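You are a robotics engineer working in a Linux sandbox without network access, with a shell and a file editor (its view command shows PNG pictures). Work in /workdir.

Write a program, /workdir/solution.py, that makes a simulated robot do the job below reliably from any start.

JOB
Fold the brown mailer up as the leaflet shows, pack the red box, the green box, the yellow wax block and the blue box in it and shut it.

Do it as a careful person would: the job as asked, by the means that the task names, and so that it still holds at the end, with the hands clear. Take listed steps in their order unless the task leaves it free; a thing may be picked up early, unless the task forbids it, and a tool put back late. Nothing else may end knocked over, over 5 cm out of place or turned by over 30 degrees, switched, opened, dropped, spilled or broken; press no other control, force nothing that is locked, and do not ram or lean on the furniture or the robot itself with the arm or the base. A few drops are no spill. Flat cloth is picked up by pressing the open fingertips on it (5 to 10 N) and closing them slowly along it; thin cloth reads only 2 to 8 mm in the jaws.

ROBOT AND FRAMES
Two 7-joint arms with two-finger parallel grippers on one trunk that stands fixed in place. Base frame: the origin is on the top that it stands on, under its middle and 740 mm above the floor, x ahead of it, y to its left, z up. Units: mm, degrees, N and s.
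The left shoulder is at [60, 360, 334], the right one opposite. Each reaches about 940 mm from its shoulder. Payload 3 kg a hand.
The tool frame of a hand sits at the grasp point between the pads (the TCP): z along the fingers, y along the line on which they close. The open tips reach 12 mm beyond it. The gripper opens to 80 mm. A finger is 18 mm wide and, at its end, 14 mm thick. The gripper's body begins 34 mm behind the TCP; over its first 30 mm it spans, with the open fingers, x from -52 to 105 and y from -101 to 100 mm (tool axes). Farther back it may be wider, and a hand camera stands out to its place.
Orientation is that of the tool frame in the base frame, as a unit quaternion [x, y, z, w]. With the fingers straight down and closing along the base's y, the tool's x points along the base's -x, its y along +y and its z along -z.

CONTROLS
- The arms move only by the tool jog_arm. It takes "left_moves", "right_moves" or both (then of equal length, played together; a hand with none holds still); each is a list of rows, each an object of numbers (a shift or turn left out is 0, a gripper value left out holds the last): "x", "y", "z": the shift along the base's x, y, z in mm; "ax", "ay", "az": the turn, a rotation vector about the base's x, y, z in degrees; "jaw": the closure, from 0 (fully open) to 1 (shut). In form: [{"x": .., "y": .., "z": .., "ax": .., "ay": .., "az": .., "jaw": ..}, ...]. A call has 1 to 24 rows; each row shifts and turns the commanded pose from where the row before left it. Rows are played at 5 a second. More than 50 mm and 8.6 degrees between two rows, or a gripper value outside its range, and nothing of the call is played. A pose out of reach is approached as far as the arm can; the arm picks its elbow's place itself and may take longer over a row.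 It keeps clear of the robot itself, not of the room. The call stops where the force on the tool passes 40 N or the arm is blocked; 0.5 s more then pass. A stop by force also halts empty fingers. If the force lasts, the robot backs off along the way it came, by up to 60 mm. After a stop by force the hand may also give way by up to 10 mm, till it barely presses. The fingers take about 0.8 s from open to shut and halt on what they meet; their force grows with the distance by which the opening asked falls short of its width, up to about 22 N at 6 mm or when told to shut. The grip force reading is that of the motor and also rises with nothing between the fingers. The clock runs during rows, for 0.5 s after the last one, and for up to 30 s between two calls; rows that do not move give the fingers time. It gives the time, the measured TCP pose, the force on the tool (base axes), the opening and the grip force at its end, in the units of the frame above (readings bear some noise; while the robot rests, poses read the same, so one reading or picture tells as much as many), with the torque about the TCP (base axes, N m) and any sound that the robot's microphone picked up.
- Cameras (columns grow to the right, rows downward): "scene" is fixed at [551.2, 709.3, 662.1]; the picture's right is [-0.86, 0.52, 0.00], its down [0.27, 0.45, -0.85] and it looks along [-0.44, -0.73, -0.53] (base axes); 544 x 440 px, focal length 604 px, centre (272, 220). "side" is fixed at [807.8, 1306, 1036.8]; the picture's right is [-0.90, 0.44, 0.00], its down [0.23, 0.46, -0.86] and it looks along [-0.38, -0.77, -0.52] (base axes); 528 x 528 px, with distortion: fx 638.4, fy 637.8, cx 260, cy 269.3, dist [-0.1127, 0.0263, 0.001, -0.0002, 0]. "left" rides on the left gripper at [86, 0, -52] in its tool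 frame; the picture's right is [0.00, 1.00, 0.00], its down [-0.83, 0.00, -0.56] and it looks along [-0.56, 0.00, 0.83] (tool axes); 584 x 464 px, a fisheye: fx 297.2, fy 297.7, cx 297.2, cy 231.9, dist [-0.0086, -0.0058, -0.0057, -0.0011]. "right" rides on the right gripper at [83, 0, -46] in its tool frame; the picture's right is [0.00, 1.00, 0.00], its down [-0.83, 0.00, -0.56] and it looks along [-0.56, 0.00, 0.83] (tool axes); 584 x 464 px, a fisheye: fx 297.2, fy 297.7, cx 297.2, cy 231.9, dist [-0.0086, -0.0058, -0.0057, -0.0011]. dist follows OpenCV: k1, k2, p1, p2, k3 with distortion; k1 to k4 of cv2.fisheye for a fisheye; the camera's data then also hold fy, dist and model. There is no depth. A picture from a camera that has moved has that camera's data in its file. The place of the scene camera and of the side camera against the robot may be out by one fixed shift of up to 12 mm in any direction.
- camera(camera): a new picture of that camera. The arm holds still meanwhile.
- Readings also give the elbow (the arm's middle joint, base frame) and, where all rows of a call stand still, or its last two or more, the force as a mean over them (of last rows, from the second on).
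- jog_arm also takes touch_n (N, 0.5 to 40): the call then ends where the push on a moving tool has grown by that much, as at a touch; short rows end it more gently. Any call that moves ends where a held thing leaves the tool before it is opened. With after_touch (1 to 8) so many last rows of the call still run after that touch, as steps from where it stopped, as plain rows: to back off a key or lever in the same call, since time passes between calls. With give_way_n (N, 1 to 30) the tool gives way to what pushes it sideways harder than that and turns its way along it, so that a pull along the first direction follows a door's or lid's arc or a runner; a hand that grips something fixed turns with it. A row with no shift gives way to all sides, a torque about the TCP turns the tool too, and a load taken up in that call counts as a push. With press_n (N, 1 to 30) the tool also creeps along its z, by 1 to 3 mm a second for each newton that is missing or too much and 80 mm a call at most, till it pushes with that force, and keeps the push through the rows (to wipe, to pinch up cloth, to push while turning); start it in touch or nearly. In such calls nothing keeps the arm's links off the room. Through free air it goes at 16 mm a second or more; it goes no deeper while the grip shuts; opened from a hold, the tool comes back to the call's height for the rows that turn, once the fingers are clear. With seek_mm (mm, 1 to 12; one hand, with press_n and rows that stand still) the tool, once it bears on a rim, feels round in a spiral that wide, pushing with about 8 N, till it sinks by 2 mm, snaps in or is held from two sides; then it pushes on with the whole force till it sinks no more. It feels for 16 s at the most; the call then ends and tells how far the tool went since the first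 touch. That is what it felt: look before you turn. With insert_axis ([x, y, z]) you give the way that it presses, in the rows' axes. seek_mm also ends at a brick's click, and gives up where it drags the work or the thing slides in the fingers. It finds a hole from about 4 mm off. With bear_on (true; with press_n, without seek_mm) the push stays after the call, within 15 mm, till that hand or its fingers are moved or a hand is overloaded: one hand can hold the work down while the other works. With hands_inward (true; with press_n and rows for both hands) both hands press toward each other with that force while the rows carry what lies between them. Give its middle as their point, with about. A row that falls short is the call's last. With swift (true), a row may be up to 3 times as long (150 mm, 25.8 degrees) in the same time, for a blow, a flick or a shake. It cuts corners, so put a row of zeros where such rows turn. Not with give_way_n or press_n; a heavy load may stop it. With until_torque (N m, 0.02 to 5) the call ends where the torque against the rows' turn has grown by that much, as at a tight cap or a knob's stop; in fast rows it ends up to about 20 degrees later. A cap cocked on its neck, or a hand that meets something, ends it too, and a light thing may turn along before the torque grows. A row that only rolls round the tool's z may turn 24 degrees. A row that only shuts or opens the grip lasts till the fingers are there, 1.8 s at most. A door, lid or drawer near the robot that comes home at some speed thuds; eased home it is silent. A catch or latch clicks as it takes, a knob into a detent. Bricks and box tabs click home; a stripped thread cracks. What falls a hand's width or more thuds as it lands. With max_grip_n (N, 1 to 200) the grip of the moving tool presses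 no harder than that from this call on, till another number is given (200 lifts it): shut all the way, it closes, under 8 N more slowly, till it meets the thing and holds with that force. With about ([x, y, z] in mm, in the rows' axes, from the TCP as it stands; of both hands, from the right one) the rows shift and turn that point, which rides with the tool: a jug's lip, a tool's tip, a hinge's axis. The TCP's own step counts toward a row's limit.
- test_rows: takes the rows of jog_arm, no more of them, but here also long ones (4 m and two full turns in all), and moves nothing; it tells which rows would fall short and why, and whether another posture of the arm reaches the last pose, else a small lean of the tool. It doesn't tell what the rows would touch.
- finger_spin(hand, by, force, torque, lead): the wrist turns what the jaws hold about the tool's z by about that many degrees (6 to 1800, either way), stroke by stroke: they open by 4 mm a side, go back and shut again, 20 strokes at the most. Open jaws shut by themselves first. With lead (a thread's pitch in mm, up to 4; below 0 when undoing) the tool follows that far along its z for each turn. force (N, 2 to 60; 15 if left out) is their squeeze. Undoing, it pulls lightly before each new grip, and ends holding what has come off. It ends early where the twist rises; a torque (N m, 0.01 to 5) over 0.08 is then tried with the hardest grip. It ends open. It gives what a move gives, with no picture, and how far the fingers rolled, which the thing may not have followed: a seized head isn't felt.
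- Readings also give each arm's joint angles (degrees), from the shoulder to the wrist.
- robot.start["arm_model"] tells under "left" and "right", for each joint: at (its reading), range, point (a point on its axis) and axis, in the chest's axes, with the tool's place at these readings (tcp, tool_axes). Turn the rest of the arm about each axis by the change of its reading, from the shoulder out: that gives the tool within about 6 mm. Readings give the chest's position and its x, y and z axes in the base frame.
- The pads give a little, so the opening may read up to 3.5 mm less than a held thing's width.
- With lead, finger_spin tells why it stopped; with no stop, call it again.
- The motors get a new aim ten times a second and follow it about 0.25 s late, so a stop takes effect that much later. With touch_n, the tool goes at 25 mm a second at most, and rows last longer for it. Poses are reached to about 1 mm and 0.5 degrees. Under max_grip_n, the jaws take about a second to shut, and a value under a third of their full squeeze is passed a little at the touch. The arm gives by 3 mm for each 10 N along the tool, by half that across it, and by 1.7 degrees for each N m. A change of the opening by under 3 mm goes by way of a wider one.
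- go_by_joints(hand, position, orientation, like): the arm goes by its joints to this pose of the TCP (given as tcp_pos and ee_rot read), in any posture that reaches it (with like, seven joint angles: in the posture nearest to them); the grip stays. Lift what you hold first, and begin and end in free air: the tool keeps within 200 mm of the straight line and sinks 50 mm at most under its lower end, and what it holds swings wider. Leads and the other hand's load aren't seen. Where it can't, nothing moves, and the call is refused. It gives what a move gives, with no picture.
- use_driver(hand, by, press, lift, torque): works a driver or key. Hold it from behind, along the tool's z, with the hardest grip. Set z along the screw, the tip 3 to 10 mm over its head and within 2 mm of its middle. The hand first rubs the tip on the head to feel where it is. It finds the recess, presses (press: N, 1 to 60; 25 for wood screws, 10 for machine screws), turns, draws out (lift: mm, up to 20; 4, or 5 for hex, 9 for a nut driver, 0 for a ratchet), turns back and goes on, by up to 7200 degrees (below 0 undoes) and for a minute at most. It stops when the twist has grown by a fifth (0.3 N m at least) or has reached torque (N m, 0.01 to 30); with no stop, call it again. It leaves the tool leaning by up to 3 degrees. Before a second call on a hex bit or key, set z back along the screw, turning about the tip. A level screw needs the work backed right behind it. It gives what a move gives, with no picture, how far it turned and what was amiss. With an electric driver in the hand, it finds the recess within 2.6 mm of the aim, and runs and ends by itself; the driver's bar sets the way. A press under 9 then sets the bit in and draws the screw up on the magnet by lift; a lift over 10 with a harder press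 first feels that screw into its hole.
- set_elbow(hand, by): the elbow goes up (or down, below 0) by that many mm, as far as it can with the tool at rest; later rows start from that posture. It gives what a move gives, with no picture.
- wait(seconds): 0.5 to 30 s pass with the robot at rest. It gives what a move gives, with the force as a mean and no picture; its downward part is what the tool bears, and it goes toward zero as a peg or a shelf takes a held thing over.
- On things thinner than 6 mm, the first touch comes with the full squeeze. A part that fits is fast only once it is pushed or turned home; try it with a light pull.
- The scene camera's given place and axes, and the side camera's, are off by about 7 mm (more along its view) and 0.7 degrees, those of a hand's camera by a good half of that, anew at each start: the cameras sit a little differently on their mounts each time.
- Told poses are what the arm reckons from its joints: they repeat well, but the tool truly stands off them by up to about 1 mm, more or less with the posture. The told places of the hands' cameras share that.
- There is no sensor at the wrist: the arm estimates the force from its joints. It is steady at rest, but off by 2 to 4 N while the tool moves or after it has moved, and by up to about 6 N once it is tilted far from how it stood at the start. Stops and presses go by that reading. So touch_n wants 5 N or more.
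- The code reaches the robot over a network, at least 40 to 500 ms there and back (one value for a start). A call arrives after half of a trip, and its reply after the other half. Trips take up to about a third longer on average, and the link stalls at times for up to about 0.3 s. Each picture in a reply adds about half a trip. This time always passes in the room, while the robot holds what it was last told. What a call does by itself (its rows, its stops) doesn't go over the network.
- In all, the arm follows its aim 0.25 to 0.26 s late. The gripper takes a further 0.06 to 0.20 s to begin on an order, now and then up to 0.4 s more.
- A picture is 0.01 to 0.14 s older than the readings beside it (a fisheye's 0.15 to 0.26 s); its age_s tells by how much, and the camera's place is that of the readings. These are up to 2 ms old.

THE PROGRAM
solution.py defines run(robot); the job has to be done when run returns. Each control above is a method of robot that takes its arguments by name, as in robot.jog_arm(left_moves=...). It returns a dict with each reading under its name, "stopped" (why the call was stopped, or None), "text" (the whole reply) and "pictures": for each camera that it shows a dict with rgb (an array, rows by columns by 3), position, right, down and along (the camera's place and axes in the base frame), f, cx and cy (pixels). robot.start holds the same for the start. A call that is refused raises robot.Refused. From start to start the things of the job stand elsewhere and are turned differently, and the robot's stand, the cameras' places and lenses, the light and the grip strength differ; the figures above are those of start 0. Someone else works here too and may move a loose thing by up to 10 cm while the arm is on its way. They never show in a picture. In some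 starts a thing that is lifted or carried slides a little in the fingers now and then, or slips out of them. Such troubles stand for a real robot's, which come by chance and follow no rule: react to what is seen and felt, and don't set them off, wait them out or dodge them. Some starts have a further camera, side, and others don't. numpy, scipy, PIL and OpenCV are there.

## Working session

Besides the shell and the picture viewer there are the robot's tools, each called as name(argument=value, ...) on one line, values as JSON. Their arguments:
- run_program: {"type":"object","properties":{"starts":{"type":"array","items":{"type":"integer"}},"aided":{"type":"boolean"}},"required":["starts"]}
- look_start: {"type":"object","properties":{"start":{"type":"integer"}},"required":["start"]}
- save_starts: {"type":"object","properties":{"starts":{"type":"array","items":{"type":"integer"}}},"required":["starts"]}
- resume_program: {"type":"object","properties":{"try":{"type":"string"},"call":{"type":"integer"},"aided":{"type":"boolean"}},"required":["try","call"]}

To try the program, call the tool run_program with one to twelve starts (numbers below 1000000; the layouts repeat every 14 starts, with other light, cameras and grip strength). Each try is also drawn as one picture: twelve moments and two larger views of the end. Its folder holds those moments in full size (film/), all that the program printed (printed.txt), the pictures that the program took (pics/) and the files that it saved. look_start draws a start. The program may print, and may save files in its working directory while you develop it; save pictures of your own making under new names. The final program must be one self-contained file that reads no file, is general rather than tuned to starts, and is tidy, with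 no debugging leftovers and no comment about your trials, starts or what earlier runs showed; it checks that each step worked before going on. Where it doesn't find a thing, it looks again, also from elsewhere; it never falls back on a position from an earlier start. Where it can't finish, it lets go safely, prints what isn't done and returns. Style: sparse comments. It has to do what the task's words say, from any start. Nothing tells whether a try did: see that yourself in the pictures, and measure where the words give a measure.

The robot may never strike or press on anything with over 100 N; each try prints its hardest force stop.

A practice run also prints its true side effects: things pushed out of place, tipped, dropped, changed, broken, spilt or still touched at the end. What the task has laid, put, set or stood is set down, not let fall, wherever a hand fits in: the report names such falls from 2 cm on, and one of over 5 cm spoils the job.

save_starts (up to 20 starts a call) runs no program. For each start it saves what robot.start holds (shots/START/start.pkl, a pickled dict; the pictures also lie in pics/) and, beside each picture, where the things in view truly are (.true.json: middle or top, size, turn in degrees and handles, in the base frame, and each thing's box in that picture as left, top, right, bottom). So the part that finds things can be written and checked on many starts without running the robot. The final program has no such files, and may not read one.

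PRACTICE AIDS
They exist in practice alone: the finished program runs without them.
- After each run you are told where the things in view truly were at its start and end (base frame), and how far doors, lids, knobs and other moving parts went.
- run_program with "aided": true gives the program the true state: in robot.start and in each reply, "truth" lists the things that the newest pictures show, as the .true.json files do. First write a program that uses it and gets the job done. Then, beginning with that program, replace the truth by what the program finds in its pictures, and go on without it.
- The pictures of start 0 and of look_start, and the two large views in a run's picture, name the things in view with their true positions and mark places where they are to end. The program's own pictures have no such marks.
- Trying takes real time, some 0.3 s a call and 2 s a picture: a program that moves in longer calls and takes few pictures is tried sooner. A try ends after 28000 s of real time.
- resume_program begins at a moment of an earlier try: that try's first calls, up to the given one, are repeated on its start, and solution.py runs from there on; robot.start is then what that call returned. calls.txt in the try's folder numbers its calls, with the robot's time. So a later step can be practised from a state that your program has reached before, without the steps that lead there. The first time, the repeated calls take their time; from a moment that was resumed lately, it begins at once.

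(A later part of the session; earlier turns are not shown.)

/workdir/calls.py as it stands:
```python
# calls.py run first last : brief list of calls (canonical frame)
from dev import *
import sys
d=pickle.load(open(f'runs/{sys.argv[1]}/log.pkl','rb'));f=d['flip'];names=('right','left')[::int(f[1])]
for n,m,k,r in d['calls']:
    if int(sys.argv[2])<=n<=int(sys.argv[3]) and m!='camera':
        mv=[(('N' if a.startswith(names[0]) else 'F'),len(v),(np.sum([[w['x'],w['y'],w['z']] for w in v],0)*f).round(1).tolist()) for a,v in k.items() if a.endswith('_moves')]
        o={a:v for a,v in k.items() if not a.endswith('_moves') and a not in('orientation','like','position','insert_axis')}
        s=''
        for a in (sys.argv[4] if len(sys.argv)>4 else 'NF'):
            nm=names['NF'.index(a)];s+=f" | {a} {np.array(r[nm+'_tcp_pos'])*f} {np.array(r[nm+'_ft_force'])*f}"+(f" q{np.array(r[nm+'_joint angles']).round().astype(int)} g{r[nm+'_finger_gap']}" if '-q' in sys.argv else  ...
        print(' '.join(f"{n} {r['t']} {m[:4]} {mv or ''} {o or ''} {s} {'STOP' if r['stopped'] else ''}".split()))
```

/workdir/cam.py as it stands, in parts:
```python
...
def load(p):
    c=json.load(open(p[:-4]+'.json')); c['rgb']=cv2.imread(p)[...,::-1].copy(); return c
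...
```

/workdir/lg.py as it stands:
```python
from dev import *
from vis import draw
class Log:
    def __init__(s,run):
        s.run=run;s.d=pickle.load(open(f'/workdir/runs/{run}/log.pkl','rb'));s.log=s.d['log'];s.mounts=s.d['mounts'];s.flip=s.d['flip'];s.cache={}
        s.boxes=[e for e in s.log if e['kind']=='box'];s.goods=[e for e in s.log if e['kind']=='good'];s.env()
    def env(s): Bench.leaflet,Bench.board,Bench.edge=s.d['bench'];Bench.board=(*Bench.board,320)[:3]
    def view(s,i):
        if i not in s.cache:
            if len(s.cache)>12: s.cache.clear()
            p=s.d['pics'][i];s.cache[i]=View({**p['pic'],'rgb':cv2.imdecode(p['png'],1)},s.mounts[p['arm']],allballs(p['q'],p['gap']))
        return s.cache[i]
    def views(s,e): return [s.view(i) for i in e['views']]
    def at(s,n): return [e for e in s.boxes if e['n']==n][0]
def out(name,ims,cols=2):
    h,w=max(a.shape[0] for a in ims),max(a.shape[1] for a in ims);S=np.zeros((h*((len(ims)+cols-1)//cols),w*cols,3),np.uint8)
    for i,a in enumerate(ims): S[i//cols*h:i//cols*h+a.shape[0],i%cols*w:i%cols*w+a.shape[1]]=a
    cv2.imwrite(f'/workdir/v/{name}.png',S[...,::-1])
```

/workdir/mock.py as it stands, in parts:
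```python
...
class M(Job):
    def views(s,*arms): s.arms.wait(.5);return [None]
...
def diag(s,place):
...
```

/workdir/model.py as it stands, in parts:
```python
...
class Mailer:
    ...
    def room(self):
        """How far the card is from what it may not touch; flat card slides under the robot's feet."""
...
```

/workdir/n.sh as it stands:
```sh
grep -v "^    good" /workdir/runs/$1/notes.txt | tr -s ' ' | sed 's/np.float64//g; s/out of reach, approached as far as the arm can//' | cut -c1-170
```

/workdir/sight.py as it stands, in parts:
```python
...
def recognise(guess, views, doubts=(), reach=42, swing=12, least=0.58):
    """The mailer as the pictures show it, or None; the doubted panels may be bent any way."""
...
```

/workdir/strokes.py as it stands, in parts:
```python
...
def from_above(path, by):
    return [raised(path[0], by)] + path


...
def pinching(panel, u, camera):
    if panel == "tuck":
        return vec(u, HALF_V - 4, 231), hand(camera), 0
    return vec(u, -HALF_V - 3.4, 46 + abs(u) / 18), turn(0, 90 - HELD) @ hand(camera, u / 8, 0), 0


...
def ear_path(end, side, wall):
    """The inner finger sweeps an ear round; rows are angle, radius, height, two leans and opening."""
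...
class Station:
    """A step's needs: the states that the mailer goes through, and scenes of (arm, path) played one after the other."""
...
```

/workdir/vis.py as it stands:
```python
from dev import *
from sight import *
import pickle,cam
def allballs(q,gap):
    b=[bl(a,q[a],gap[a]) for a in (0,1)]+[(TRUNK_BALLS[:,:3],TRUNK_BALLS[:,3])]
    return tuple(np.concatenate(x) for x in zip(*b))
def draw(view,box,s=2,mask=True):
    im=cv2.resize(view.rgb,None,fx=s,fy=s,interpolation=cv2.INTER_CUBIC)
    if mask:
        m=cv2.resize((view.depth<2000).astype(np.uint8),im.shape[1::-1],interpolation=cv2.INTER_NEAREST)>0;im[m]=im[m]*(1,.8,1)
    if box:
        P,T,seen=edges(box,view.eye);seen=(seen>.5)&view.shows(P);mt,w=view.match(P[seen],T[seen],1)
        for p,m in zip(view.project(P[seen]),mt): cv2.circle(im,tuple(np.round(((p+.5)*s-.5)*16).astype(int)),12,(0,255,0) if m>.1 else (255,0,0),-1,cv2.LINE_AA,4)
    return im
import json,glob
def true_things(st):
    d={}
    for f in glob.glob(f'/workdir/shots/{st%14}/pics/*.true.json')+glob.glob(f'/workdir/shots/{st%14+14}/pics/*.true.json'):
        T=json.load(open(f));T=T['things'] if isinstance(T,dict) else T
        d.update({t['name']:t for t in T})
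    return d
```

run_program(starts=[17,39,18,26], aided=true)

```text
start 17: the program ran to its end; ended at 1433 s after 672 calls; force stops 1, the hardest at 40 N; side effects: none; picture: runs/074_start17/film.png
truly, at the start (base frame, mm): brown mailer middle [184.0, -149.0, 2.0], turned 98.0 degrees; red box middle [93.0, 191.0, 22.0], turned 87.0 degrees; brown mailer inside top [180.0, -150.0, 3.0], turned 98.0 degrees; green box middle [25.0, 194.0, 22.0], turned 87.0 degrees; yellow wax block middle [225.0, 183.0, 21.0], turned 87.0 degrees; blue box middle [160.0, 187.0, 21.0], turned 87.0 degrees
truly, at the end (base frame, mm): brown mailer middle [235.0, -46.0, 2.0], turned -84.0 degrees; brown mailer left wall top middle [224.0, 54.0, 65.0], turned to 90.6 degrees (shut 90.0, open 0.0); brown mailer left lid wing middle [224.0, 46.0, 39.0], turned to 89.0 degrees (shut 90.0, open 0.0); brown mailer back wall middle [298.0, -39.0, 33.0], turned to 91.2 degrees (shut 90.0, open 0.0); brown mailer lid middle [235.0, -46.0, 62.0], turned to 90.9 degrees (shut 90.0, open 0.0); brown mailer left inner wall middle [224.0, 50.0, 33.0], turned to 88.8 degrees (shut 90.0, open 0.0); brown mailer left outer wall middle [223.0, 57.0, 33.0], turned to 89.6 degrees (shut 90.0, open 0.0); brown mailer right wall top middle [245.0, -145.0, 64.0], turned to 93.4 degrees (shut 90.0, open 0.0); brown mailer front wall middle [168.0, -53.0, 33.0], turned to 85.5 degrees (shut 90.0, open 0.0); brown mailer tuck flap middle [173.0, -52.0, 32.0], turned to 88.6 degrees (shut 90.0, open 0.0); brown mailer right lid wing middle [244.0, -137.0, 39.0], turned to 89.0 degrees (shut 90.0, open 0.0); brown mailer right front ear middle [208.0, -149.0, 34.0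], turned to 89.5 degrees (shut 90.0, open 0.0); brown mailer right inner wall middle [245.0, -141.0, 33.0], turned to 85.9 degrees (shut 90.0, open 0.0); brown mailer right outer wall middle [246.0, -149.0, 33.0], turned to 89.6 degrees (shut 90.0, open 0.0); order board middle [130.0, 189.0, 6.0], turned 87.0 degrees
truly, parts that move: brown mailer left front ear turns from 90 (shut) to 0 (open) degrees: -0 at the start, -15.4 to 142.5 on the way, 89.5 at the end; brown mailer front wall turns from 90 (shut) to 0 (open) degrees: 0 at the start, 0 to 142.4 on the way, 85.5 at the end; brown mailer left outer wall turns from 90 (shut) to 0 (open) degrees: 0 at the start, 0 to 90.7 on the way, 89.6 at the end; brown mailer left wall top turns from 90 (shut) to 0 (open) degrees: 0 at the start, 0 to 97.4 on the way, 90.6 at the end; brown mailer left inner wall turns from 90 (shut) to 0 (open) degrees: 0 at the start, 0 to 110.6 on the way, 88.8 at the end; brown mailer right front ear turns from 90 (shut) to 0 (open) degrees: -0 at the start, -17 to 142 on the way, 89.5 at the end; brown mailer right outer wall turns from 90 (shut) to 0 (open) degrees: 0 at the start, -0.2 to 90.4 on the way, 89.6 at the end; brown mailer back wall turns from 90 (shut) to 0 (open) degrees: -0 at the start, -0 to 137.2 on the way, 91.2 at the end
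While folding a pair of ears in, the mailer doesn't slide into place; trying again.
The mailer is folded, packed and shut.

start 39: the program ran to its end; ended at 776 s after 412 calls; force stops 3, the hardest at 40 N; side effects: none; picture: runs/074_start39/film.png
truly, at the start (base frame, mm): brown mailer middle [178.0, -129.0, 2.0], turned 61.0 degrees; red box middle [65.0, 193.0, 22.0], turned 98.0 degrees; brown mailer inside top [174.0, -127.0, 3.0], turned 61.0 degrees; green box middle [-3.0, 183.0, 22.0], turned 98.0 degrees; yellow wax block middle [195.0, 211.0, 21.0], turned 98.0 degrees; blue box middle [131.0, 202.0, 21.0], turned 98.0 degrees; brown mailer right front ear middle [322.0, -62.0, 2.0], turned to -0.0 degrees (shut 90.0, open 0.0); brown mailer right inner wall middle [276.0, 50.0, 2.0], turned to 0.0 degrees (shut 90.0, open 0.0); brown mailer right wall top middle [260.0, 20.0, 2.0], turned to 0.0 degrees (shut 90.0, open 0.0); brown mailer right outer wall middle [243.0, -11.0, 2.0], turned to 0.0 degrees (shut 90.0, open 0.0); brown mailer front wall middle [261.0, -175.0, 2.0], turned to 0.0 degrees (shut 90.0, open 0.0)
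truly, at the end (base frame, mm): brown mailer middle [263.0, -180.0, 2.0], turned 89.0 degrees; red box middle [65.0, 193.0, 22.0], turned 98.0 degrees; brown mailer inside top [259.0, -180.0, 3.0], turned 89.0 degrees; green box middle [-3.0, 183.0, 22.0], turned 98.0 degrees; yellow wax block middle [195.0, 211.0, 21.0], turned 98.0 degrees; blue box middle [131.0, 202.0, 21.0], turned 98.0 degrees; brown mailer left front ear middle [332.0, -309.0, 31.0], turned to -10.2 degrees (shut 90.0, open 0.0); brown mailer front wall middle [329.0, -181.0, 33.0], turned to 85.9 degrees (shut 90.0, open 0.0); brown mailer left lid wing middle [162.0, -293.0, 123.0], turned to 0.4 degrees (shut 90.0, open 0.0); brown mailer lid middle [165.0, -178.0, 122.0], turned to -1.1 degrees (shut 90.0, open 0.0); brown mailer left outer wall middle [260.0, -315.0, 2.0], turned to 0.1 degrees (shut 90.0, open 0.0); brown mailer left wall top middle [260.0, -350.0, 2.0], turned to -0.0 degrees (shut 90.0, open 0.0); brown mailer left back ear middle [188.0, -307.0, 31.0], turned to -0.6 degrees (shut 90.0, open 0.0); brown mailer back wall middle [191.0, -178.0, 32.0], turned to 74.6 degrees (shut 90.0, open 0.0); brown mailer tuck flap middle [133.0, -177.0, 206.0], turned to -13.8 degrees (shut 90.0, open 0.0); brown mailer left inner wall middle [259.0, -384.0, 2.0], turned to -0.0 degrees (shut 90.0, open 0.0)
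truly, parts that move: brown mailer right front ear turns from 90 (shut) to 0 (open) degrees: -0 at the start, -24.9 to -0 on the way, -10.8 at the end; brown mailer right inner wall turns from 90 (shut) to 0 (open) degrees: 0 at the start, 0 to 0 on the way, -0 at the end; brown mailer right wall top turns from 90 (shut) to 0 (open) degrees: 0 at the start, 0 to 0.1 on the way, 0.1 at the end; brown mailer right outer wall turns from 90 (shut) to 0 (open) degrees: 0 at the start, 0 to 1.1 on the way, 0.1 at the end; brown mailer front wall turns from 90 (shut) to 0 (open) degrees: 0 at the start, 0 to 145.3 on the way, 85.9 at the end; brown mailer left front ear turns from 90 (shut) to 0 (open) degrees: -0 at the start, -23.6 to 0.2 on the way, -10.2 at the end; brown mailer left outer wall turns from 90 (shut) to 0 (open) degrees: 0 at the start, 0 to 1.3 on the way, 0.1 at the end; brown mailer back wall turns from 90 (shut) to 0 (open) degrees: -0 at the start, -0.1 to 137.4 on the way, 74.6 at the end
While folding a pair of ears in, the mailer doesn't slide into place; trying again.
While folding a pair of ears in, the mailer doesn't slide into place; trying again.
While folding a pair of ears in, the mailer doesn't slide into place; trying again.
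Stopped: the mailer doesn't slide into place. Not done: folding a pair of ears in, raising a side wall, rolling a side wall in, turning the mailer for packing, packing the red box, packing the green box, packing the yellow wax block, packing the blue box, bending the wings, bending the tuck flap, folding the wings in, bending the lid, shutting the lid.

start 18: the program ran to its end; ended at 1090 s after 532 calls; force stops 1, the hardest at 40 N; side effects: none; picture: runs/074_start18/film.png
truly, at the start (base frame, mm): brown mailer middle [50.0, 169.0, 2.0], turned -84.0 degrees; red box middle [141.0, -206.0, 22.0], turned -87.0 degrees; brown mailer inside top [54.0, 170.0, 3.0], turned -84.0 degrees; green box middle [209.0, -203.0, 22.0], turned -87.0 degrees; yellow wax block middle [10.0, -212.0, 21.0], turned -87.0 degrees; blue box middle [74.0, -209.0, 21.0], turned -87.0 degrees; mailer leaflet middle [522.0, 81.0, 133.0], turned -79.0 degrees; teal t-shirt middle [426.0, -388.0, 35.0], its own corners (two of the hem, then the upper outer ends) [[431.0, -307.0, 2.0], [449.0, -383.0, 1.0], [328.0, -404.0, 1.0], [499.0, -327.0, 3.0]], the middle of its top edge [374.0, -480.0, 2.0], 17% lying open; yellow cloth middle [338.0, -612.0, 13.0], its own corners [[389.0, -664.0, 5.0], [432.0, -559.0, 1.0], [262.0, -519.0, 1.0], [246.0, -716.0, 1.0]], 40% lying open; brown mailer right lid wing middle [252.0, 75.0, 2.0], turned to 0.0 degrees (shut 90.0, open 0.0); brown mailer tuck flap middle [329.0, 199.0, 2.0], turned to -0.0 degrees (shut 90.0, open 0.0)
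truly, at the end (base frame, mm): brown mailer middle [281.0, 164.0, 2.0], turned 105.0 degrees; red box middle [141.0, -206.0, 22.0], turned -87.0 degrees; brown mailer inside top [277.0, 163.0, 3.0], turned 105.0 degrees; green box middle [209.0, -203.0, 22.0], turned -87.0 degrees; yellow wax block middle [10.0, -212.0, 21.0], turned -87.0 degrees; blue box middle [74.0, -209.0, 21.0], turned -87.0 degrees; brown mailer right front ear middle [316.0, 306.0, 31.0], turned to -6.9 degrees (shut 90.0, open 0.0); brown mailer front wall middle [345.0, 181.0, 33.0], turned to 85.3 degrees (shut 90.0, open 0.0); brown mailer right outer wall middle [247.0, 294.0, 2.0], turned to 0.1 degrees (shut 90.0, open 0.0); brown mailer right wall top middle [238.0, 328.0, 2.0], turned to -0.0 degrees (shut 90.0, open 0.0); brown mailer right back ear middle [173.0, 269.0, 29.0], turned to -0.6 degrees (shut 90.0, open 0.0); brown mailer back wall middle [206.0, 144.0, 30.0], turned to 64.6 degrees (shut 90.0, open 0.0); brown mailer right lid wing middle [123.0, 242.0, 107.0], turned to -0.5 degrees (shut 90.0, open 0.0); brown mailer lid middle [154.0, 130.0, 106.0], turned to -14.8 degrees (shut 90.0, open 0.0); brown mailer right inner wall middle [229.0, 361.0, 2.0], turned to -0.0 degrees (shut 90.0, open 0.0); brown mailer left front ear middle [382.0, 58.0, 31.0], turned to -9.4 degrees (shut 90.0, open 0.0)
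truly, parts that move: brown mailer right lid wing turns from 90 (shut) to 0 (open) degrees: 0 at the start, -0.5 to 1.5 on the way, -0.5 at the end; brown mailer tuck flap turns from 90 (shut) to 0 (open) degrees: -0 at the start, -0.5 to 5.3 on the way, 0.9 at the end; brown mailer lid turns from 90 (shut) to 0 (open) degrees: 0 at the start, -35.4 to 34.6 on the way, -14.8 at the end; brown mailer left lid wing turns from 90 (shut) to 0 (open) degrees: 0 at the start, 0 to 0.1 on the way, 0.1 at the end; brown mailer back wall turns from 90 (shut) to 0 (open) degrees: -0 at the start, -0 to 134.6 on the way, 64.6 at the end; brown mailer right back ear turns from 90 (shut) to 0 (open) degrees: 0 at the start, -0.8 to 0.1 on the way, -0.6 at the end; brown mailer left back ear turns from 90 (shut) to 0 (open) degrees: 0 at the start, -0.8 to 0.1 on the way, -0.7 at the end; brown mailer right outer wall turns from 90 (shut) to 0 (open) degrees: 0 at the start, 0 to 0.7 on the way, 0.1 at the end
While raising the front wall, the right arm finds no free way; trying again.
While folding a pair of ears in, the mailer isn't seen where it should be; trying again.
While folding a pair of ears in, the mailer doesn't slide into place; trying again.
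While folding a pair of ears in, the mailer doesn't slide into place; trying again.
Stopped: the mailer doesn't slide into place. Not done: folding a pair of ears in, raising a side wall, rolling a side wall in, turning the mailer for packing, packing the red box, packing the green box, packing the yellow wax block, packing the blue box, bending the wings, bending the tuck flap, folding the wings in, bending the lid, shutting the lid.

start 26: the program ran to its end; ended at 1119 s after 604 calls; force stops 0; side effects: mailer right dust is still touched; picture: runs/074_start26/film.png
truly, at the start (base frame, mm): brown mailer middle [42.0, 193.0, 2.0], turned -92.0 degrees; red box middle [151.0, -174.0, 22.0], turned -81.0 degrees; brown mailer inside top [46.0, 193.0, 3.0], turned -92.0 degrees; green box middle [218.0, -163.0, 22.0], turned -81.0 degrees; yellow wax block middle [21.0, -195.0, 21.0], turned -81.0 degrees; blue box middle [85.0, -184.0, 21.0], turned -81.0 degrees; mailer leaflet middle [506.0, 105.0, 133.0], turned -105.0 degrees; teal t-shirt middle [426.0, -388.0, 35.0], its own corners (two of the hem, then the upper outer ends) [[431.0, -307.0, 2.0], [449.0, -383.0, 1.0], [328.0, -404.0, 1.0], [499.0, -327.0, 3.0]], the middle of its top edge [374.0, -480.0, 2.0], 17% lying open; brown mailer tuck flap middle [322.0, 183.0, 2.0], turned to -0.0 degrees (shut 90.0, open 0.0); yellow cloth middle [338.0, -612.0, 13.0], its own corners [[389.0, -664.0, 5.0], [432.0, -559.0, 1.0], [262.0, -519.0, 1.0], [246.0, -716.0, 1.0]], 40% lying open; order board middle [115.0, -180.0, 6.0], turned -81.0 degrees; brown mailer lid middle [232.0, 186.0, 2.0], turned to 0.0 degrees (shut 90.0, open 0.0); brown mailer right lid wing middle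 [229.0, 71.0, 2.0], turned to 0.0 degrees (shut 90.0, open 0.0)
truly, at the end (base frame, mm): brown mailer middle [265.0, 180.0, 2.0], turned 80.0 degrees; red box middle [151.0, -176.0, 22.0], turned -81.0 degrees; brown mailer inside top [261.0, 180.0, 3.0], turned 80.0 degrees; green box middle [219.0, -166.0, 22.0], turned -81.0 degrees; yellow wax block middle [21.0, -195.0, 21.0], turned -81.0 degrees; blue box middle [85.0, -186.0, 21.0], turned -82.0 degrees; brown mailer right front ear middle [357.0, 293.0, 31.0], turned to -9.1 degrees (shut 90.0, open 0.0); brown mailer front wall middle [330.0, 168.0, 33.0], turned to 85.8 degrees (shut 90.0, open 0.0); brown mailer right outer wall middle [289.0, 312.0, 2.0], turned to 0.0 degrees (shut 90.0, open 0.0); brown mailer right lid wing middle [173.0, 314.0, 117.0], turned to 1.0 degrees (shut 90.0, open 0.0); brown mailer right back ear middle [216.0, 319.0, 31.0], turned to -0.8 degrees (shut 90.0, open 0.0); brown mailer lid middle [153.0, 200.0, 115.0], turned to -17.1 degrees (shut 90.0, open 0.0); brown mailer right wall top middle [295.0, 347.0, 2.0], turned to 0.1 degrees (shut 90.0, open 0.0); brown mailer back wall middle [194.0, 192.0, 32.0], turned to 75.1 degrees (shut 90.0, open 0.0); brown mailer right inner wall middle [301.0, 380.0, 2.0], turned to 0.0 degrees (shut 90.0, open 0.0); brown mailer left front ear middle [312.0, 41.0, 31.0], turned to -10.0 degrees (shut 90.0, open 0.0)
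truly, parts that move: brown mailer tuck flap turns from 90 (shut) to 0 (open) degrees: -0 at the start, -0.7 to 11.7 on the way, 0.9 at the end; brown mailer lid turns from 90 (shut) to 0 (open) degrees: 0 at the start, -38.9 to 16 on the way, -17.1 at the end; brown mailer right lid wing turns from 90 (shut) to 0 (open) degrees: 0 at the start, 0 to 2.4 on the way, 1 at the end; brown mailer left lid wing turns from 90 (shut) to 0 (open) degrees: 0 at the start, 0 to 0.1 on the way, 0 at the end; brown mailer back wall turns from 90 (shut) to 0 (open) degrees: -0 at the start, -0 to 134.7 on the way, 75.1 at the end; brown mailer right back ear turns from 90 (shut) to 0 (open) degrees: 0 at the start, -1.4 to 0.1 on the way, -0.8 at the end; brown mailer left back ear turns from 90 (shut) to 0 (open) degrees: 0 at the start, -1 to 0 on the way, -0.8 at the end; brown mailer right outer wall turns from 90 (shut) to 0 (open) degrees: 0 at the start, -0.1 to 0.4 on the way, 0 at the end
While raising the back wall, the mailer isn't seen where it should be; trying again.
While folding a pair of ears in, the mailer doesn't slide into place; trying again.
While folding a pair of ears in, the mailer doesn't slide into place; trying again.
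While folding a pair of ears in, the mailer doesn't slide into place; trying again.
Stopped: the mailer doesn't slide into place. Not done: folding a pair of ears in, raising a side wall, rolling a side wall in, turning the mailer for packing, packing the red box, packing the green box, packing the yellow wax block, packing the blue box, bending the wings, bending the tuck flap, folding the wings in, bending the lid, shutting the lid.
```

```bash
cd /workdir; ./n.sh 074_start39 | grep -v "^ [NF] " | head -42; echo; ./n.sh 074_start17 | grep -v "^ [NF] " | awk '/== folding a pair/{c++} c>=1' | cut -c1-130 | awk '/== packing the red/{d=1} !d'
```

```text
== surveying the bench 0
#11 t21 survey [ 178. -129. 61.] 
 saw [-2.6 5.5 0.3] 0.5
#12 t21 survey [ 178. -129. 61.] 
 saw NONE
 saw 0.7 (array([-3. , -0.8, -0. ]), (0.6))
 saw 0.76 (array([ 0. , -0.7, -0. ]), (0.1))
 saw 0.7 (array([-11. , 7.5, -10.5]), (-0.9))
 saw 0.82 (array([ 1.7, 0.4, -0. ]), (-0.6))
 saw 0.72 (array([ 0.4, -2.6, -0. ]), (-0.3))
 saw 0.81 (array([ 0.1, 0.4, -0. ]), (-1.5))
 saw 0.73 (array([ 1.3, -2.8, -0. ]), (3.0))
 saw 0.77 (array([ -6.6, 0.4, -10.5]), (-0.5))
bench (900.0, 0.0, 0.0) ((108.54574181363114), (0.13919073484233715), (267.8990645006968)) 303.0 [ 177.6 -129.3 61.3] [-2.3 -0.8 -1.7 0.8 0. -0.2] [-1.3 4.2 -2.2 -0.2 -0.
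== raising the front wall 35
#40 t105 approach/drag/bring [ 178. -129. 61.] 
 ! 43 jog_arm ['stopped in row 7 (left hand): force at 40 N']
 ! 44 jog_arm ['stopped in row 17 (left hand): force at 40 N']
 ! 45 jog_arm ['stopped in row 8 (left hand): force at 40 N']
#51 t128 drag/bring/front_wall [ 257. -158. 62.] 
#56 t134 approach/drag/bring [ 257. -158. 62.] 
#64 t146 drag/bring/front_wall [ 270. -163. 63.] 
#69 t152 approach/hold/front_wall [ 270. -163. 63.] 
#79 t192 held [ 269. -164. 62.] front=145 fe+=-25 fe-=-24
#85 t199 front_wall [ 268. -163. 62.] front=87 fe+=-11 fe-=-10
== raising the back wall 85
#93 t216 pinch/steer/bring [ 268. -163. 62.] 
#101 t234 unpinch/steer/bring/back_wall [ 225. -131. 222.] 
#109 t245 approach/hold/back_wall [ 225. -131. 222.] 
#118 t276 held [ 225. -132. 222.] front=82 back=95 lid=9 tuck=2
#122 t303 held [ 224. -131. 222.] back=137 lid=-28 tuck=-13 be+=-5 be-=-5
#130 t317 back_wall [ 224. -131. 222.] back=78 lid=-2 be-=-1
 saw [-1.2 0.5 0.6] tuck=5 0.69
== folding a pair of ears in 130
#138 t340 pinch/steer/bring [ 224. -131. 222.] 
 saw [-0.7 1.5 0.6] tuck=4 0.76
#146 t358 unpinch/steer/bring/present [ 264. -180. 88.] front=86 back=75
 saw [1.2 0.1 0.1] tuck=4 0.84
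#154 t371 pinch/steer/bring [ 265. -180. 88.] 
 saw [ 2. -0.6 0.3] tuck=5 0.8
#160 t381 steer/bring/present/ears [ 265. -180. 88.] 
 saw [ 2. -0.7 0.1] tuck=5 0.81

== folding a pair of ears in 129
#138 t336 pinch/steer/bring [ 224. -130. 222.] 
#146 t354 unpinch/steer/bring/present [ 240. -181. 87.] tilt2 front=90 back=84 lid=0 outer-=2
 saw [ 2.3 0.3 -0.1] front=4 0.74
#152 t366 unpinch/steer/bring/present [ 255. -182. 88.] front=78 back=78 outer-=0
 saw [ 2.5 -2.2 -0.6] front=4 0.72
#160 t379 pinch/steer/bring [ 255. -182. 88.] 
#166 t388 steer/bring/present/ears [ 264. -184. 88.] front=86 back=74
#170 t405 held [ 265. -184. 88.] fe+=142
#175 t409 ears [ 265. -184. 88.] fe+=83
#180 t429 held [ 264. -185. 88.] back=77 be+=141
#185 t434 ears [ 265. -185. 88.] be+=82
== raising a side wall 185
#198 t475 held [ 264. -189. 88.] tilt2 fe+=90 be+=90 outer+=90 rim+=8 inner+=7
#204 t480 side_wall [ 265. -185. 88.] fe+=83 be+=82 outer+=49 rim+=1 inner+=1
== folding a pair of ears in 204
#212 t525 unpinch/steer/bring/present [295. -46. 126.] back=74
#220 t539 pinch/steer/bring [295. -46. 126.] 
#226 t549 steer/bring/present/ears [295. -45. 126.] back=72
#231 t555 steer/bring/present/ears [295. -45. 126.] 
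#236 t560 steer/bring/present/ears [295. -45. 126.] 
#241 t566 steer/bring/present/ears [295. -45. 126.] 
#246 t572 steer/bring/present/ears [295. -45. 126.] 
#251 t578 steer/bring/present/ears [295. -45. 126.] back=70
#256 t584 steer/bring/present/ears [295. -45. 126.] 
#261 t590 steer/bring/present/ears [295. -45. 126.] 
WITHDRAW the mailer doesn't slide into place
#282 t624 find_mailer [295. -45. 126.] 
#287 t648 pinch/steer/bring [295. -45. 126.] 
#293 t657 steer/bring/present/ears [295. -45. 126.] 
#297 t674 held [295. -45. 126.] tilt1 fe-=142
#302 t678 ears [295. -45. 126.] tilt1 fe-=83
 ! 305 jog_arm ['the right forearm leant on something, up to 17 N']
#307 t699 held [293. -45. 126.] outer+=47 be-=138
#312 t703 ears [294. -45. 126.] be-=81
== raising a side wall 312
#319 t715 steer/bring/present/side_wall [ 259. -104. 112.] lid=-3
#332 t752 held [ 258. -102. 112.] tilt1 fe-=90 outer-=90 rim-=8 inner-=7
#338 t757 side_wall [ 259. -104. 112.] tilt1 fe-=84 outer-=49 rim-=1 inner-=1
== rolling a side wall in 338
#347 t776 unpinch/first_roll [ 258. -103. 112.] fe-=92 be-=97 outer-=90 rim-=43 inner-=13
#355 t787 approach/first_roll [ 258. -102. 112.] tuck=-14 fe-=90
#360 t796 first_roll [ 258. -102. 112.] be-=90
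 saw [-0.5 -0.9 -0.4] back=14 lid=6 0.75
 ! 364 jog_arm ['heard: click, click']
#371 t817 check_roll/first_roll [264. -96. 106.] back=85 rim-=80 inner-=99
 saw [-0.3 0.8 0.4] back=-5 lid=7 0.75
== rolling a side wall in 371
#378 t834 pinch/steer/bring [264. -96. 106.] outer+=46
 saw [0.6 0.9 0.5] back=-5 lid=7 0.71
#385 t846 unpinch/steer/bring/second_roll [ 264. -105. 88.] 
 saw [2. 0.9 0.1] back=-5 lid=6 0.84
#394 t861 approach/second_roll [ 264. -105. 88.] 
#401 t871 approach/roll_up/second_roll [ 264. -105. 88.] 
#408 t884 second_roll [ 264. -108. 88.] fe+=90 be+=90 outer+=90 rim+=43 inner+=11
 ! 412 jog_arm ['heard: click, click']
#419 t905 check_roll/second_roll [ 262. -116. 88.] rim+=80 inner+=99
== turning the mailer for packing 419
#426 t945 pinch/steer/bring [ 262. -116. 88.] 
#434 t965 unpinch/steer/bring/turn_round [238. -45. -86.] 
```

```bash
cd /workdir; cat > t.py <<'E'
from mock import *
from lg import Log
for run,n,side in (('074_start39',160,1),('074_start17',226,-1)):
    L=Log(run);i=L.boxes.index(L.at(n));b=L.boxes[i+1]['guess'];g=b.place;b=sight.recognise(L.at(n)['guess'],L.views(L.at(n)));print(g,b.place)
    paths=[ear_path(end,side,wall) for end,wall in (("front",HELD),("back",77))]
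    worker,grip=FAR if side>0 else NEAR,("front",-70*side,90+90*side);holding=1-worker,from_above([pinching(*grip)],70)
    S=Station(b,[[holding,(worker,p)] for p in paths],[PINCHED['front']])
    diag(S,g);diag(S,b.place)
    for dy in (-8,-4,0,4,8): print([int(S.room(g+(dx,dy,0))) for dx in (-8,-4,-2,0,2,4,8)])
E
python3 t.py
```

```text
[ 265. -180.   88.] [ 267.  -180.7   88.1]
  diag [ 265. -180.   88.] [{}]
     N room 17 [ -30  -25   61  171   59   37 -112] [-30   9  53 171  34   4 -99] 4 {'slack': (3, 0)}
     F room 13 [  49   15    2  141   -1   24 -131] [  56    8    2  147   -1   24 -123] 15 {'other': (13, 14)}
     N room 17 [ -30  -25   61  171   59   37 -112] [-30   9  53 171  34   4 -99] 4 {'slack': (3, 0)}
     F room 26 [ -18   29   75  161   39    5 -162] [  20    8   40  152   35   23 -153] 19 {}
  diag [ 267.  -180.7   88.1] [{}]
     N room 29 [ -39  -33   72  169   68   45 -118] [ -81  -19  116  165   80   26 -130] 4 {'slack': (5, 0)}
     F room -3 [  49   15    2  141   -1   24 -130] [  55    8    2  147   -1   24 -123] 15 {'other': (-3, 9)}
     N room 29 [ -39  -33   72  169   68   45 -118] [ -81  -19  116  165   80   26 -130] 4 {'slack': (5, 0)}
     F room 26 [ -17   29   75  160   41    6 -164] [  22    8   38  152   36   23 -153] 19 {}
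[7, 9, 9, 10, 11, 13, -2]
[8, 10, 10, 12, 13, -2, -2]
[9, 11, 12, 13, 14, -2, -3]
[10, 12, 13, 14, -3, -3, -3]
[11, 13, 15, -3, -3, -3, -3]
[295. -45. 126.] [295.2 -44.1 126.1]
  diag [295. -45. 126.] [{'com': 8}]
     F room 30 [ 37   0  16 161  22  11 -21] [ 35  16  19 158  27  -3 -27] 4 {}
     N room 30 [  27   14    2  143   -1   23 -186] [  27    3    3  156    0   22 -186] 15 {}
     F room 30 [ 37   0  16 161  22  11 -21] [ 35  16  19 158  27  -3 -27] 4 {}
     N room 10 [ -36   12   50  153    9   48 -202] [ -29    5   54  153    9   40 -197] 19 {}
  diag [295.2 -44.1 126.1] [{'com': 8}]
     F room 30 [ 68   0 -15 162  21  11 -21] [ 61  16   0 153  64   3 -57] 4 {}
     N room 19 [  13   15   15  143  -10   23 -180] [   8    3   22  155   -3   22 -184] 15 {}
     F room 30 [ 68   0 -15 162  21  11 -21] [ 61  16   0 153  64   3 -57] 4 {}
     N room 10 [ -36   12   50  153    9   48 -202] [ -29    5   54  153    8   40 -197] 19 {}
[7, 8, 8, 8, 12, 9, 6]
[6, 8, 9, 14, 10, 9, 6]
[7, 9, 16, 10, 9, 9, 6]
[9, 18, 16, 9, 9, 10, 6]
[14, 10, 11, 11, 11, 10, 6]
```

```bash
cd /workdir; ./n.sh 074_start17 | grep -v "^ [NF] " | cut -c1-130 | awk '/== bending the wings/{d=1} d'; ./n.sh 074_start17 | awk '/== packing the red/{d=1} /== bending the wings/{d=0} d' | grep "saw\|!" | tr -d '\n' | sed 's/array//g'; echo;  ./n.sh 074_start18 | grep -v "^ [NF] " | cut -c1-130 | awk '/^bench/{d=1} d' | head -90
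```

```text
== bending the wings 531
#540 t1145 approach/bend_wings [238. -44. -86.] 
#546 t1154 approach/bend_wings [238. -44. -86.] 
#550 t1171 held [241. -44. -86.] wing+=100
#554 t1184 held [240. -46. -85.] wing+=53 wing-=99
#560 t1191 check_wings/bend_wings [239. -45. -85.] wing-=52
== bending the tuck flap 560
#568 t1206 approach/bend_tuck [239. -45. -85.] 
#572 t1221 held [240. -45. -85.] lid=-7 tuck=59
#577 t1226 bend_tuck [240. -45. -85.] lid=-4 tuck=30
#584 t1236 approach/bend_tuck [240. -45. -85.] 
#588 t1253 held [240. -45. -85.] lid=-6 tuck=104
#593 t1258 bend_tuck [240. -45. -85.] lid=-4 tuck=61
== folding the wings in 593
#600 t1270 approach/squeeze_wings [240. -45. -85.] 
#606 t1282 approach/squeeze_wings [240. -45. -85.] 
#610 t1299 held [239. -46. -84.] wing+=139 wing-=138
#615 t1304 check_wings/squeeze_wings [239. -45. -84.] wing+=82 wing-=81
== bending the lid 615
#624 t1323 approach/bend_lid [239. -45. -84.] 
 saw [ 0.5 0.3 -0.2] 0.65
#629 t1348 held [239. -45. -84.] back=86 lid=55 rim+=92 inner+=88 wing+=88 rim-=91 inner-=88 wing-=88
#634 t1352 bend_lid [239. -46. -84.] lid=31 wing+=82 wing-=81
== shutting the lid 634
#642 t1368 approach/shut [239. -46. -84.] 
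#649 t1381 approach/shut [239. -45. -84.] 
#653 t1393 held [236. -46. -84.] lid=54 tuck=86 rim+=95 wing+=88 wing-=88
#656 t1398 held [240. -45. -84.] lid=62 tuck=108
#659 t1403 held [235. -46. -84.] back=91 lid=82 tuck=95 inner+=86
#662 t1417 held [235. -46. -84.] lid=91 tuck=89
#668 t1423 shut [235. -46. -84.] 
 saw [0.5 1.4 0.2] tuck=-16 wing+=-12 0.86
WITHDRAW None
 saw 0.93 (([-0.8, 0.9, -0.1]), (0.1)) saw 0.91 (([ 0.3, 0.9, -1.5]), (0.2)) saw 0.91 (([-0.5, 1.3, -0.1]), (0.0)) saw 0.91 (([ 0.4, 1.1, -1.5]), (0.7)) saw 0.71 (([-0.9, 1.4, -0.1]), (0.1)) saw 0.78 (([ 0.5, 0.8, -1.5]), (0.6)) saw 0.89 (([-0.6, 0.9, -0.1]), (-0.1)) saw 0.86 (([ 1. , 0.7, -1.5]), (0.8))
bench ((426.0), (-61.0), (-11.14700652592191)) ((137.46072476816914), (-0.0483303003168954), (260.9810637512073)) 700.0 [ 52.2 -16
== raising the back wall 38
#43 t110 approach/drag/bring [ 50. -169. -96.] 
 saw [ 2.7 -0.6 -0.2] 0.78
#52 t126 drag/bring/start_lid/back_wall [ 75. -115. -95.] 
 saw [2.6 0.2 0.3] 0.83
#57 t132 approach/drag/bring [ 75. -115. -95.] 
 saw [2.8 0.3 0.4] 0.83
#65 t142 drag/bring/start_lid/back_wall [ 70. -112. -94.] 
 saw [ 2.3 -0.7 -0.5] 0.84
#70 t152 approach/hold/start_lid [ 70. -112. -94.] 
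 ! 83 jog_arm ['stopped in row 4 (right hand): force at 40 N']
#90 t209 held [ 66. -114. -94.] back=37 lid=34 tuck=5
#96 t214 start_lid/back_wall [ 66. -114. -94.] back=12 lid=12 tuck=1
#103 t227 approach/drag/bring [ 66. -114. -94.] 
#112 t244 drag/bring/raise_lid/back_wall [ 126. -149. -93.] 
#118 t252 approach/hold/raise_lid [ 126. -149. -93.] 
#128 t288 held [ 126. -149. -93.] back=63 lid=35
#134 t293 raise_lid/back_wall [ 126. -149. -93.] back=27 lid=15
#142 t309 approach/drag/bring [ 126. -149. -93.] 
#151 t325 drag/bring/back_wall [ 186. -156. -93.] 
#157 t333 approach/hold/back_wall [ 186. -156. -93.] 
#167 t362 held [ 186. -157. -93.] tilt1 back=80 lid=30
#172 t394 held [ 185. -158. -93.] back=135 lid=-35
#180 t407 back_wall [ 185. -158. -93.] back=74 lid=-12
 saw [-0.1 -0.4 -0.3] lid=5 tuck=-5 0.64
== raising the front wall 180
#189 t448 pinch/steer/swing_round [ 185. -158. -93.] 
#198 t469 steer/swing_round/bring/front_wall [ 191. -113. 26.] 
 saw [ 1.1 -1.9 0.2] lid=4 tuck=-5 0.78
#203 t480 pinch/steer/swing_round [ 191. -113. 26.] 
#211 t497 steer/swing_round/bring/front_wall [ 225. -122. 96.] back=77
WITHDRAW the right arm finds no free way
#232 t531 find_mailer [ 226. -120. 96.] 
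#238 t558 approach/drag/bring [ 227. -119. 96.] 
#246 t570 drag/bring/front_wall [ 214. -119. 94.] back=78
#251 t577 approach/hold/front_wall [ 214. -119. 94.] 
#267 t612 held [ 210. -120. 93.] front=3
#272 t615 front_wall [ 211. -120. 93.] 
 saw [ 1.5 -0.1 0.2] back=-4 0.79
#282 t636 held [ 209. -120. 93.] front=50 back=80
#287 t639 front_wall [ 209. -120. 93.] front=24
 saw [ 2. -0.4 -0.1] back=-5 0.73
#291 t666 held [ 209. -120. 93.] front=144 fe+=-22 fe-=-20
#297 t672 front_wall [ 209. -120. 93.] front=86 fe+=-10 fe-=-7
 saw [ 1.9 0.3 -0.5] 0.66
== folding a pair of ears in 297
#306 t690 pinch/steer/bring [ 210. -118. 93.] 
#312 t701 steer/bring/present/ears [ 281. -166. 75.] tilt6 front=89 back=61
 saw NONE
#313 t701 steer/bring/present/ears [ 281. -166. 75.] tilt6 
 saw NONE
WITHDRAW the mailer isn't seen where it should be
#333 t742 find_mailer [ 281. -165. 75.] front=86 back=64 lid=-14
 saw [ 0.1 -0.9 -0.6] lid=4 0.87
#338 t778 pinch/steer/bring [ 281. -165. 75.] 
 saw [ 1.1 0.2 -0.6] lid=4 0.82
#344 t788 steer/bring/present/ears [ 280. -163. 76.] 
 saw [ 1.6 -0. -0.5] lid=4 0.78
#349 t793 steer/bring/present/ears [ 280. -163. 76.] 
 saw [ 1.6 0. -0.4] lid=4 0.79
#354 t799 steer/bring/present/ears [ 280. -163. 76.] 
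#359 t805 steer/bring/present/ears [ 280. -163. 76.] 
#364 t810 steer/bring/present/ears [ 281. -163. 76.] 
#369 t816 steer/bring/present/ears [ 280. -163. 76.] 
#374 t822 steer/bring/present/ears [ 280. -163. 76.] 
#379 t828 steer/bring/present/ears [ 280. -163. 76.] 
#384 t834 steer/bring/present/ears [ 280. -163. 76.] 
WITHDRAW the mailer doesn't slide into place
#404 t863 find_mailer [ 281. -164. 75.] 
#410 t900 pinch/steer/bring [ 281. -163. 75.] 
#416 t910 steer/bring/present/ears [ 281. -164. 76.] 
#421 t916 steer/bring/present/ears [ 281. -164. 76.] 
#426 t922 steer/bring/present/ears [ 281. -164. 76.] 
#431 t927 steer/bring/present/ears [ 280. -164. 76.] 
#436 t933 steer/bring/present/ears [ 280. -164. 76.] 
#441 t939 steer/bring/present/ears [ 280. -164. 76.] 
#446 t945 steer/bring/present/ears [ 280. -164. 76.] 
#451 t950 steer/bring/present/ears [ 280. -164. 76.] 
#456 t956 steer/bring/present/ears [ 280. -164. 76.] 
WITHDRAW the mailer doesn't slide into place
#476 t986 find_mailer [ 280. -163. 75.] 
#482 t1024 pinch/steer/bring [ 280. -163. 75.] 
#488 t1034 steer/bring/present/ears [ 281. -164. 75.] 
#493 t1040 steer/bring/present/ears [ 281. -164. 75.] 
#498 t1046 steer/bring/present/ears [ 281. -164. 75.] 
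#503 t1051 steer/bring/present/ears [ 281. -164. 75.] 
#508 t1057 steer/bring/present/ears [ 281. -164. 75.] 
#513 t1063 steer/bring/present/ears [ 281. -164. 75.] 
#518 t1069 steer/bring/present/ears [ 281. -164. 75.] 
```

```bash
cd /workdir; ./n.sh 074_start26 | grep -v "^ [NF] " | cut -c1-110 | awk '/^bench/{d=1} d' | grep -v "approach/" | head -48; python3 calls.py 074_start18 298 310 N -q | cut -c1-200; ls runs/074_start18/pics | grep -i "side\|scene" | tr '\n' ' ' | cut -c1-700
```

```text
bench ((415.0), (-135.0), (14.801998083433803)) ((121.91717628492464), (-0.15933223512070613), (258.3521492981
== raising the back wall 38
#53 t119 drag/bring/start_lid/back_wall [ 72. -149. -87.] 
 saw [-1. 2.3 -0.3] 0.85
#75 t176 held [ 69. -150. -87.] back=52 lid=15 tuck=4
#81 t180 start_lid/back_wall [ 70. -150. -87.] back=18 lid=2 tuck=1
#96 t207 drag/bring/raise_lid/back_wall [ 120. -153. -87.] back=20
#111 t246 held [ 120. -154. -87.] back=80 lid=12
#117 t251 raise_lid/back_wall [ 120. -154. -87.] back=37 lid=4
#135 t282 drag/bring/back_wall [ 184. -157. -87.] back=35
 saw [-1.1 2.4 0.2] 0.79
#150 t315 held [ 183. -157. -87.] tilt1 back=94 lid=10
#155 t347 held [ 181. -158. -87.] back=134 lid=-37
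#163 t359 back_wall [ 181. -158. -87.] back=73 lid=-16 tuck=-0
 saw NONE
#164 t359 back_wall [ 181. -158. -87.] 
 saw NONE
WITHDRAW the mailer isn't seen where it should be
#185 t402 find_mailer [ 181. -158. -87.] 
 saw [-0.3 0. 0.2] tuck=-5 0.81
 saw [-0.3 2. 0.3] tuck=-5 0.8
#199 t455 held [ 181. -159. -87.] back=110 lid=-11
#204 t486 held [ 180. -159. -87.] back=135 lid=-39
#212 t498 back_wall [ 180. -159. -87.] back=74 lid=-17
 saw [-1. 0.5 0.4] tuck=-5 0.68
== raising the front wall 212
#220 t525 pinch/steer/swing_round [ 180. -159. -87.] 
 saw [-3. 1.7 0.5] 0.85
#228 t540 steer/swing_round/bring/front_wall [ 195. -161. -27.] 
 saw [-1.8 0.9 0.3] tuck=-5 0.83
#234 t551 pinch/steer/swing_round [ 195. -161. -27.] 
#243 t572 steer/swing_round/bring/front_wall [ 262. -156. 90.] back=79 tuck=1
#248 t577 pinch/steer/swing_round [ 263. -156. 90.] 
#256 t590 steer/swing_round/bring/front_wall [ 259. -163. 78.] back=84
#261 t595 pinch/steer/swing_round [ 259. -163. 78.] 
#269 t607 steer/swing_round/bring/front_wall [ 263. -155. 89.] back=80
#283 t628 drag/bring/front_wall [ 246. -154. 87.] back=85 wing-=2
#303 t664 held [ 243. -154. 85.] front=4 back=80 lid=-13
#308 t667 front_wall [ 243. -154. 86.] 
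#318 t685 held [ 242. -154. 85.] front=50
#323 t688 front_wall [ 242. -154. 85.] front=24
#327 t714 held [ 241. -154. 85.] front=145 fe+=-24 fe-=-22
#333 t720 front_wall [ 244. -152. 85.] tilt2 front=86 lid=-15 fe+=-10 outer+=2 fe-=-9
 saw [-1. -0.2 0.3] 0.6
== folding a pair of ears in 333
#341 t746 pinch/steer/bring [ 245. -151. 85.] tilt2 
#347 t755 steer/bring/present/ears [ 264. -178. 100.] tilt1 back=74 lid=-17
 saw [ 1.2 -0.7 0.3] back=-4 tuck=6 0.75
298 680.2 go_b {'hand': 'right'} | N [ 328.6 -170.1 124.2] [-0.3 1.7 -0.1] q[ 9 -2 22 154 15 50 16] g70.1
299 682.2 go_b {'hand': 'right'} | N [ 328.6 -170.3 124.2] [-0.9 1.4 0.4] q[ 9 -2 22 154 15 50 15] g70.1
300 683.6 jog_ [('F', 1, [0.0, 0.0, 0.0])] | N [ 328.6 -170.3 124.2] [-0.9 0.7 0.5] q[ 9 -2 22 154 15 50 15] g70.1
301 687.6 go_b {'hand': 'left'} | N [ 278.7 -186.6 110. ] [-1.6 -1.9 -1.2] q[ -11 -23 61 173 65 32 -104] g70.1
302 688.9 jog_ [('N', 1, [0.0, -0.0, -0.0])] | N [ 278.8 -186.6 110. ] [-2.2 -2.1 -0.6] q[ -11 -23 61 173 65 32 -104] g60.2
303 690.2 wait {'seconds': 0.5} | N [ 278.8 -186.6 110. ] [-2.1 -1.9 -0.9] q[ -11 -23 61 173 65 32 -104] g60.2
307 697.0 jog_ [('N', 9, [1.7, 2.5, -60.1])] | N [ 280.6 -184.2 50.1] [-1.2 -0.5 -0.6] q[-18 11 60 172 47 0 -97] g2.9
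308 699.3 jog_ [('N', 7, [48.9, -68.0, 0.0])] | N [ 329.7 -251.3 49.9] [-1.8 6. 2.6] q[ -26 9 51 170 41 5 -103] g6.4
309 700.6 wait {'seconds': 0.5} | N [ 329.6 -251.8 50. ] [-3.3 5.4 2. ] q[ -26 9 51 170 41 5 -103] g6.4
000_scene.json 000_scene.png 000_side.json 000_side.png 013_side.json 013_side.png 015_side.json 015_side.png 056_side.json 056_side.png 067_side.json 067_side.png 073_side.json 073_side.png 082_side.json 082_side.png 088_side.json 088_side.png 113_side.json 113_side.png 119_side.json 119_side.png 127_side.json 127_side.png 137_side.json 137_side.png 144_side.json 144_side.png 156_side.json 156_side.png 162_side.json 162_side.png 171_side.json 171_side.png 181_side.json 181_side.png 187_side.json 187_side.png 199_side.json 199_side.png 205_side.json 205_side.png 213_side.json 213_side.png 223_side.json 223_side.png 233_side.json 233_side.png 238_side.json 238_side.png 247_side.json 247_side.
```

```bash
cd /workdir; cat > sp.py <<'E'
"""python3 sp.py RUN n.. [-h] : the fixed camera's picture taken at (or after) these calls, cropped round the mailer; -h adds the hand views"""
from lg import *
import sys
run=sys.argv[1];L=Log(run);ims=[]
F=sorted(f for f in glob.glob(f'runs/{run}/pics/*_s*.png') if not f.split('/')[-1].startswith('000'));F.sort(key=lambda f:int(f.split('/')[-1].split('_')[0]))
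C=[c[0] for c in L.d['calls'] if c[1]=='camera' and c[2]['camera'] in('side','scene')]
assert len(F)==len(C),(len(F),len(C))
for n in [int(a) for a in sys.argv[2:] if a.isdigit()]:
    f=F[np.searchsorted(C,n)];c=json.load(open(f[:-3]+'json'));im=cv2.imread(f)[...,::-1]
    e=min(L.boxes,key=lambda e:abs(e['n']-n));p=e['true'].at(0,20,70)*L.flip-c['position'];z=p@c['along'];x,y=c['cx']+c['f']*(p@c['right'])/z,c['cy']+c['f']*(p@c['down'])/z;r=c['f']*290/z
    ims.append(cv2.warpAffine(np.ascontiguousarray(im),np.array([[250/r,0,250-x*250/r],[0,250/r,200-y*250/r]]),(500,400),flags=cv2.INTER_CUBIC))
    if '-h' in sys.argv: ims+=[draw(v,e['true'],500/584,False) for v in L.views(e)[-2:]]
out('s',ims,min(3,len(ims)))
E
python3 sp.py 074_start18 306 312 -h
```

```text
(no output)
```

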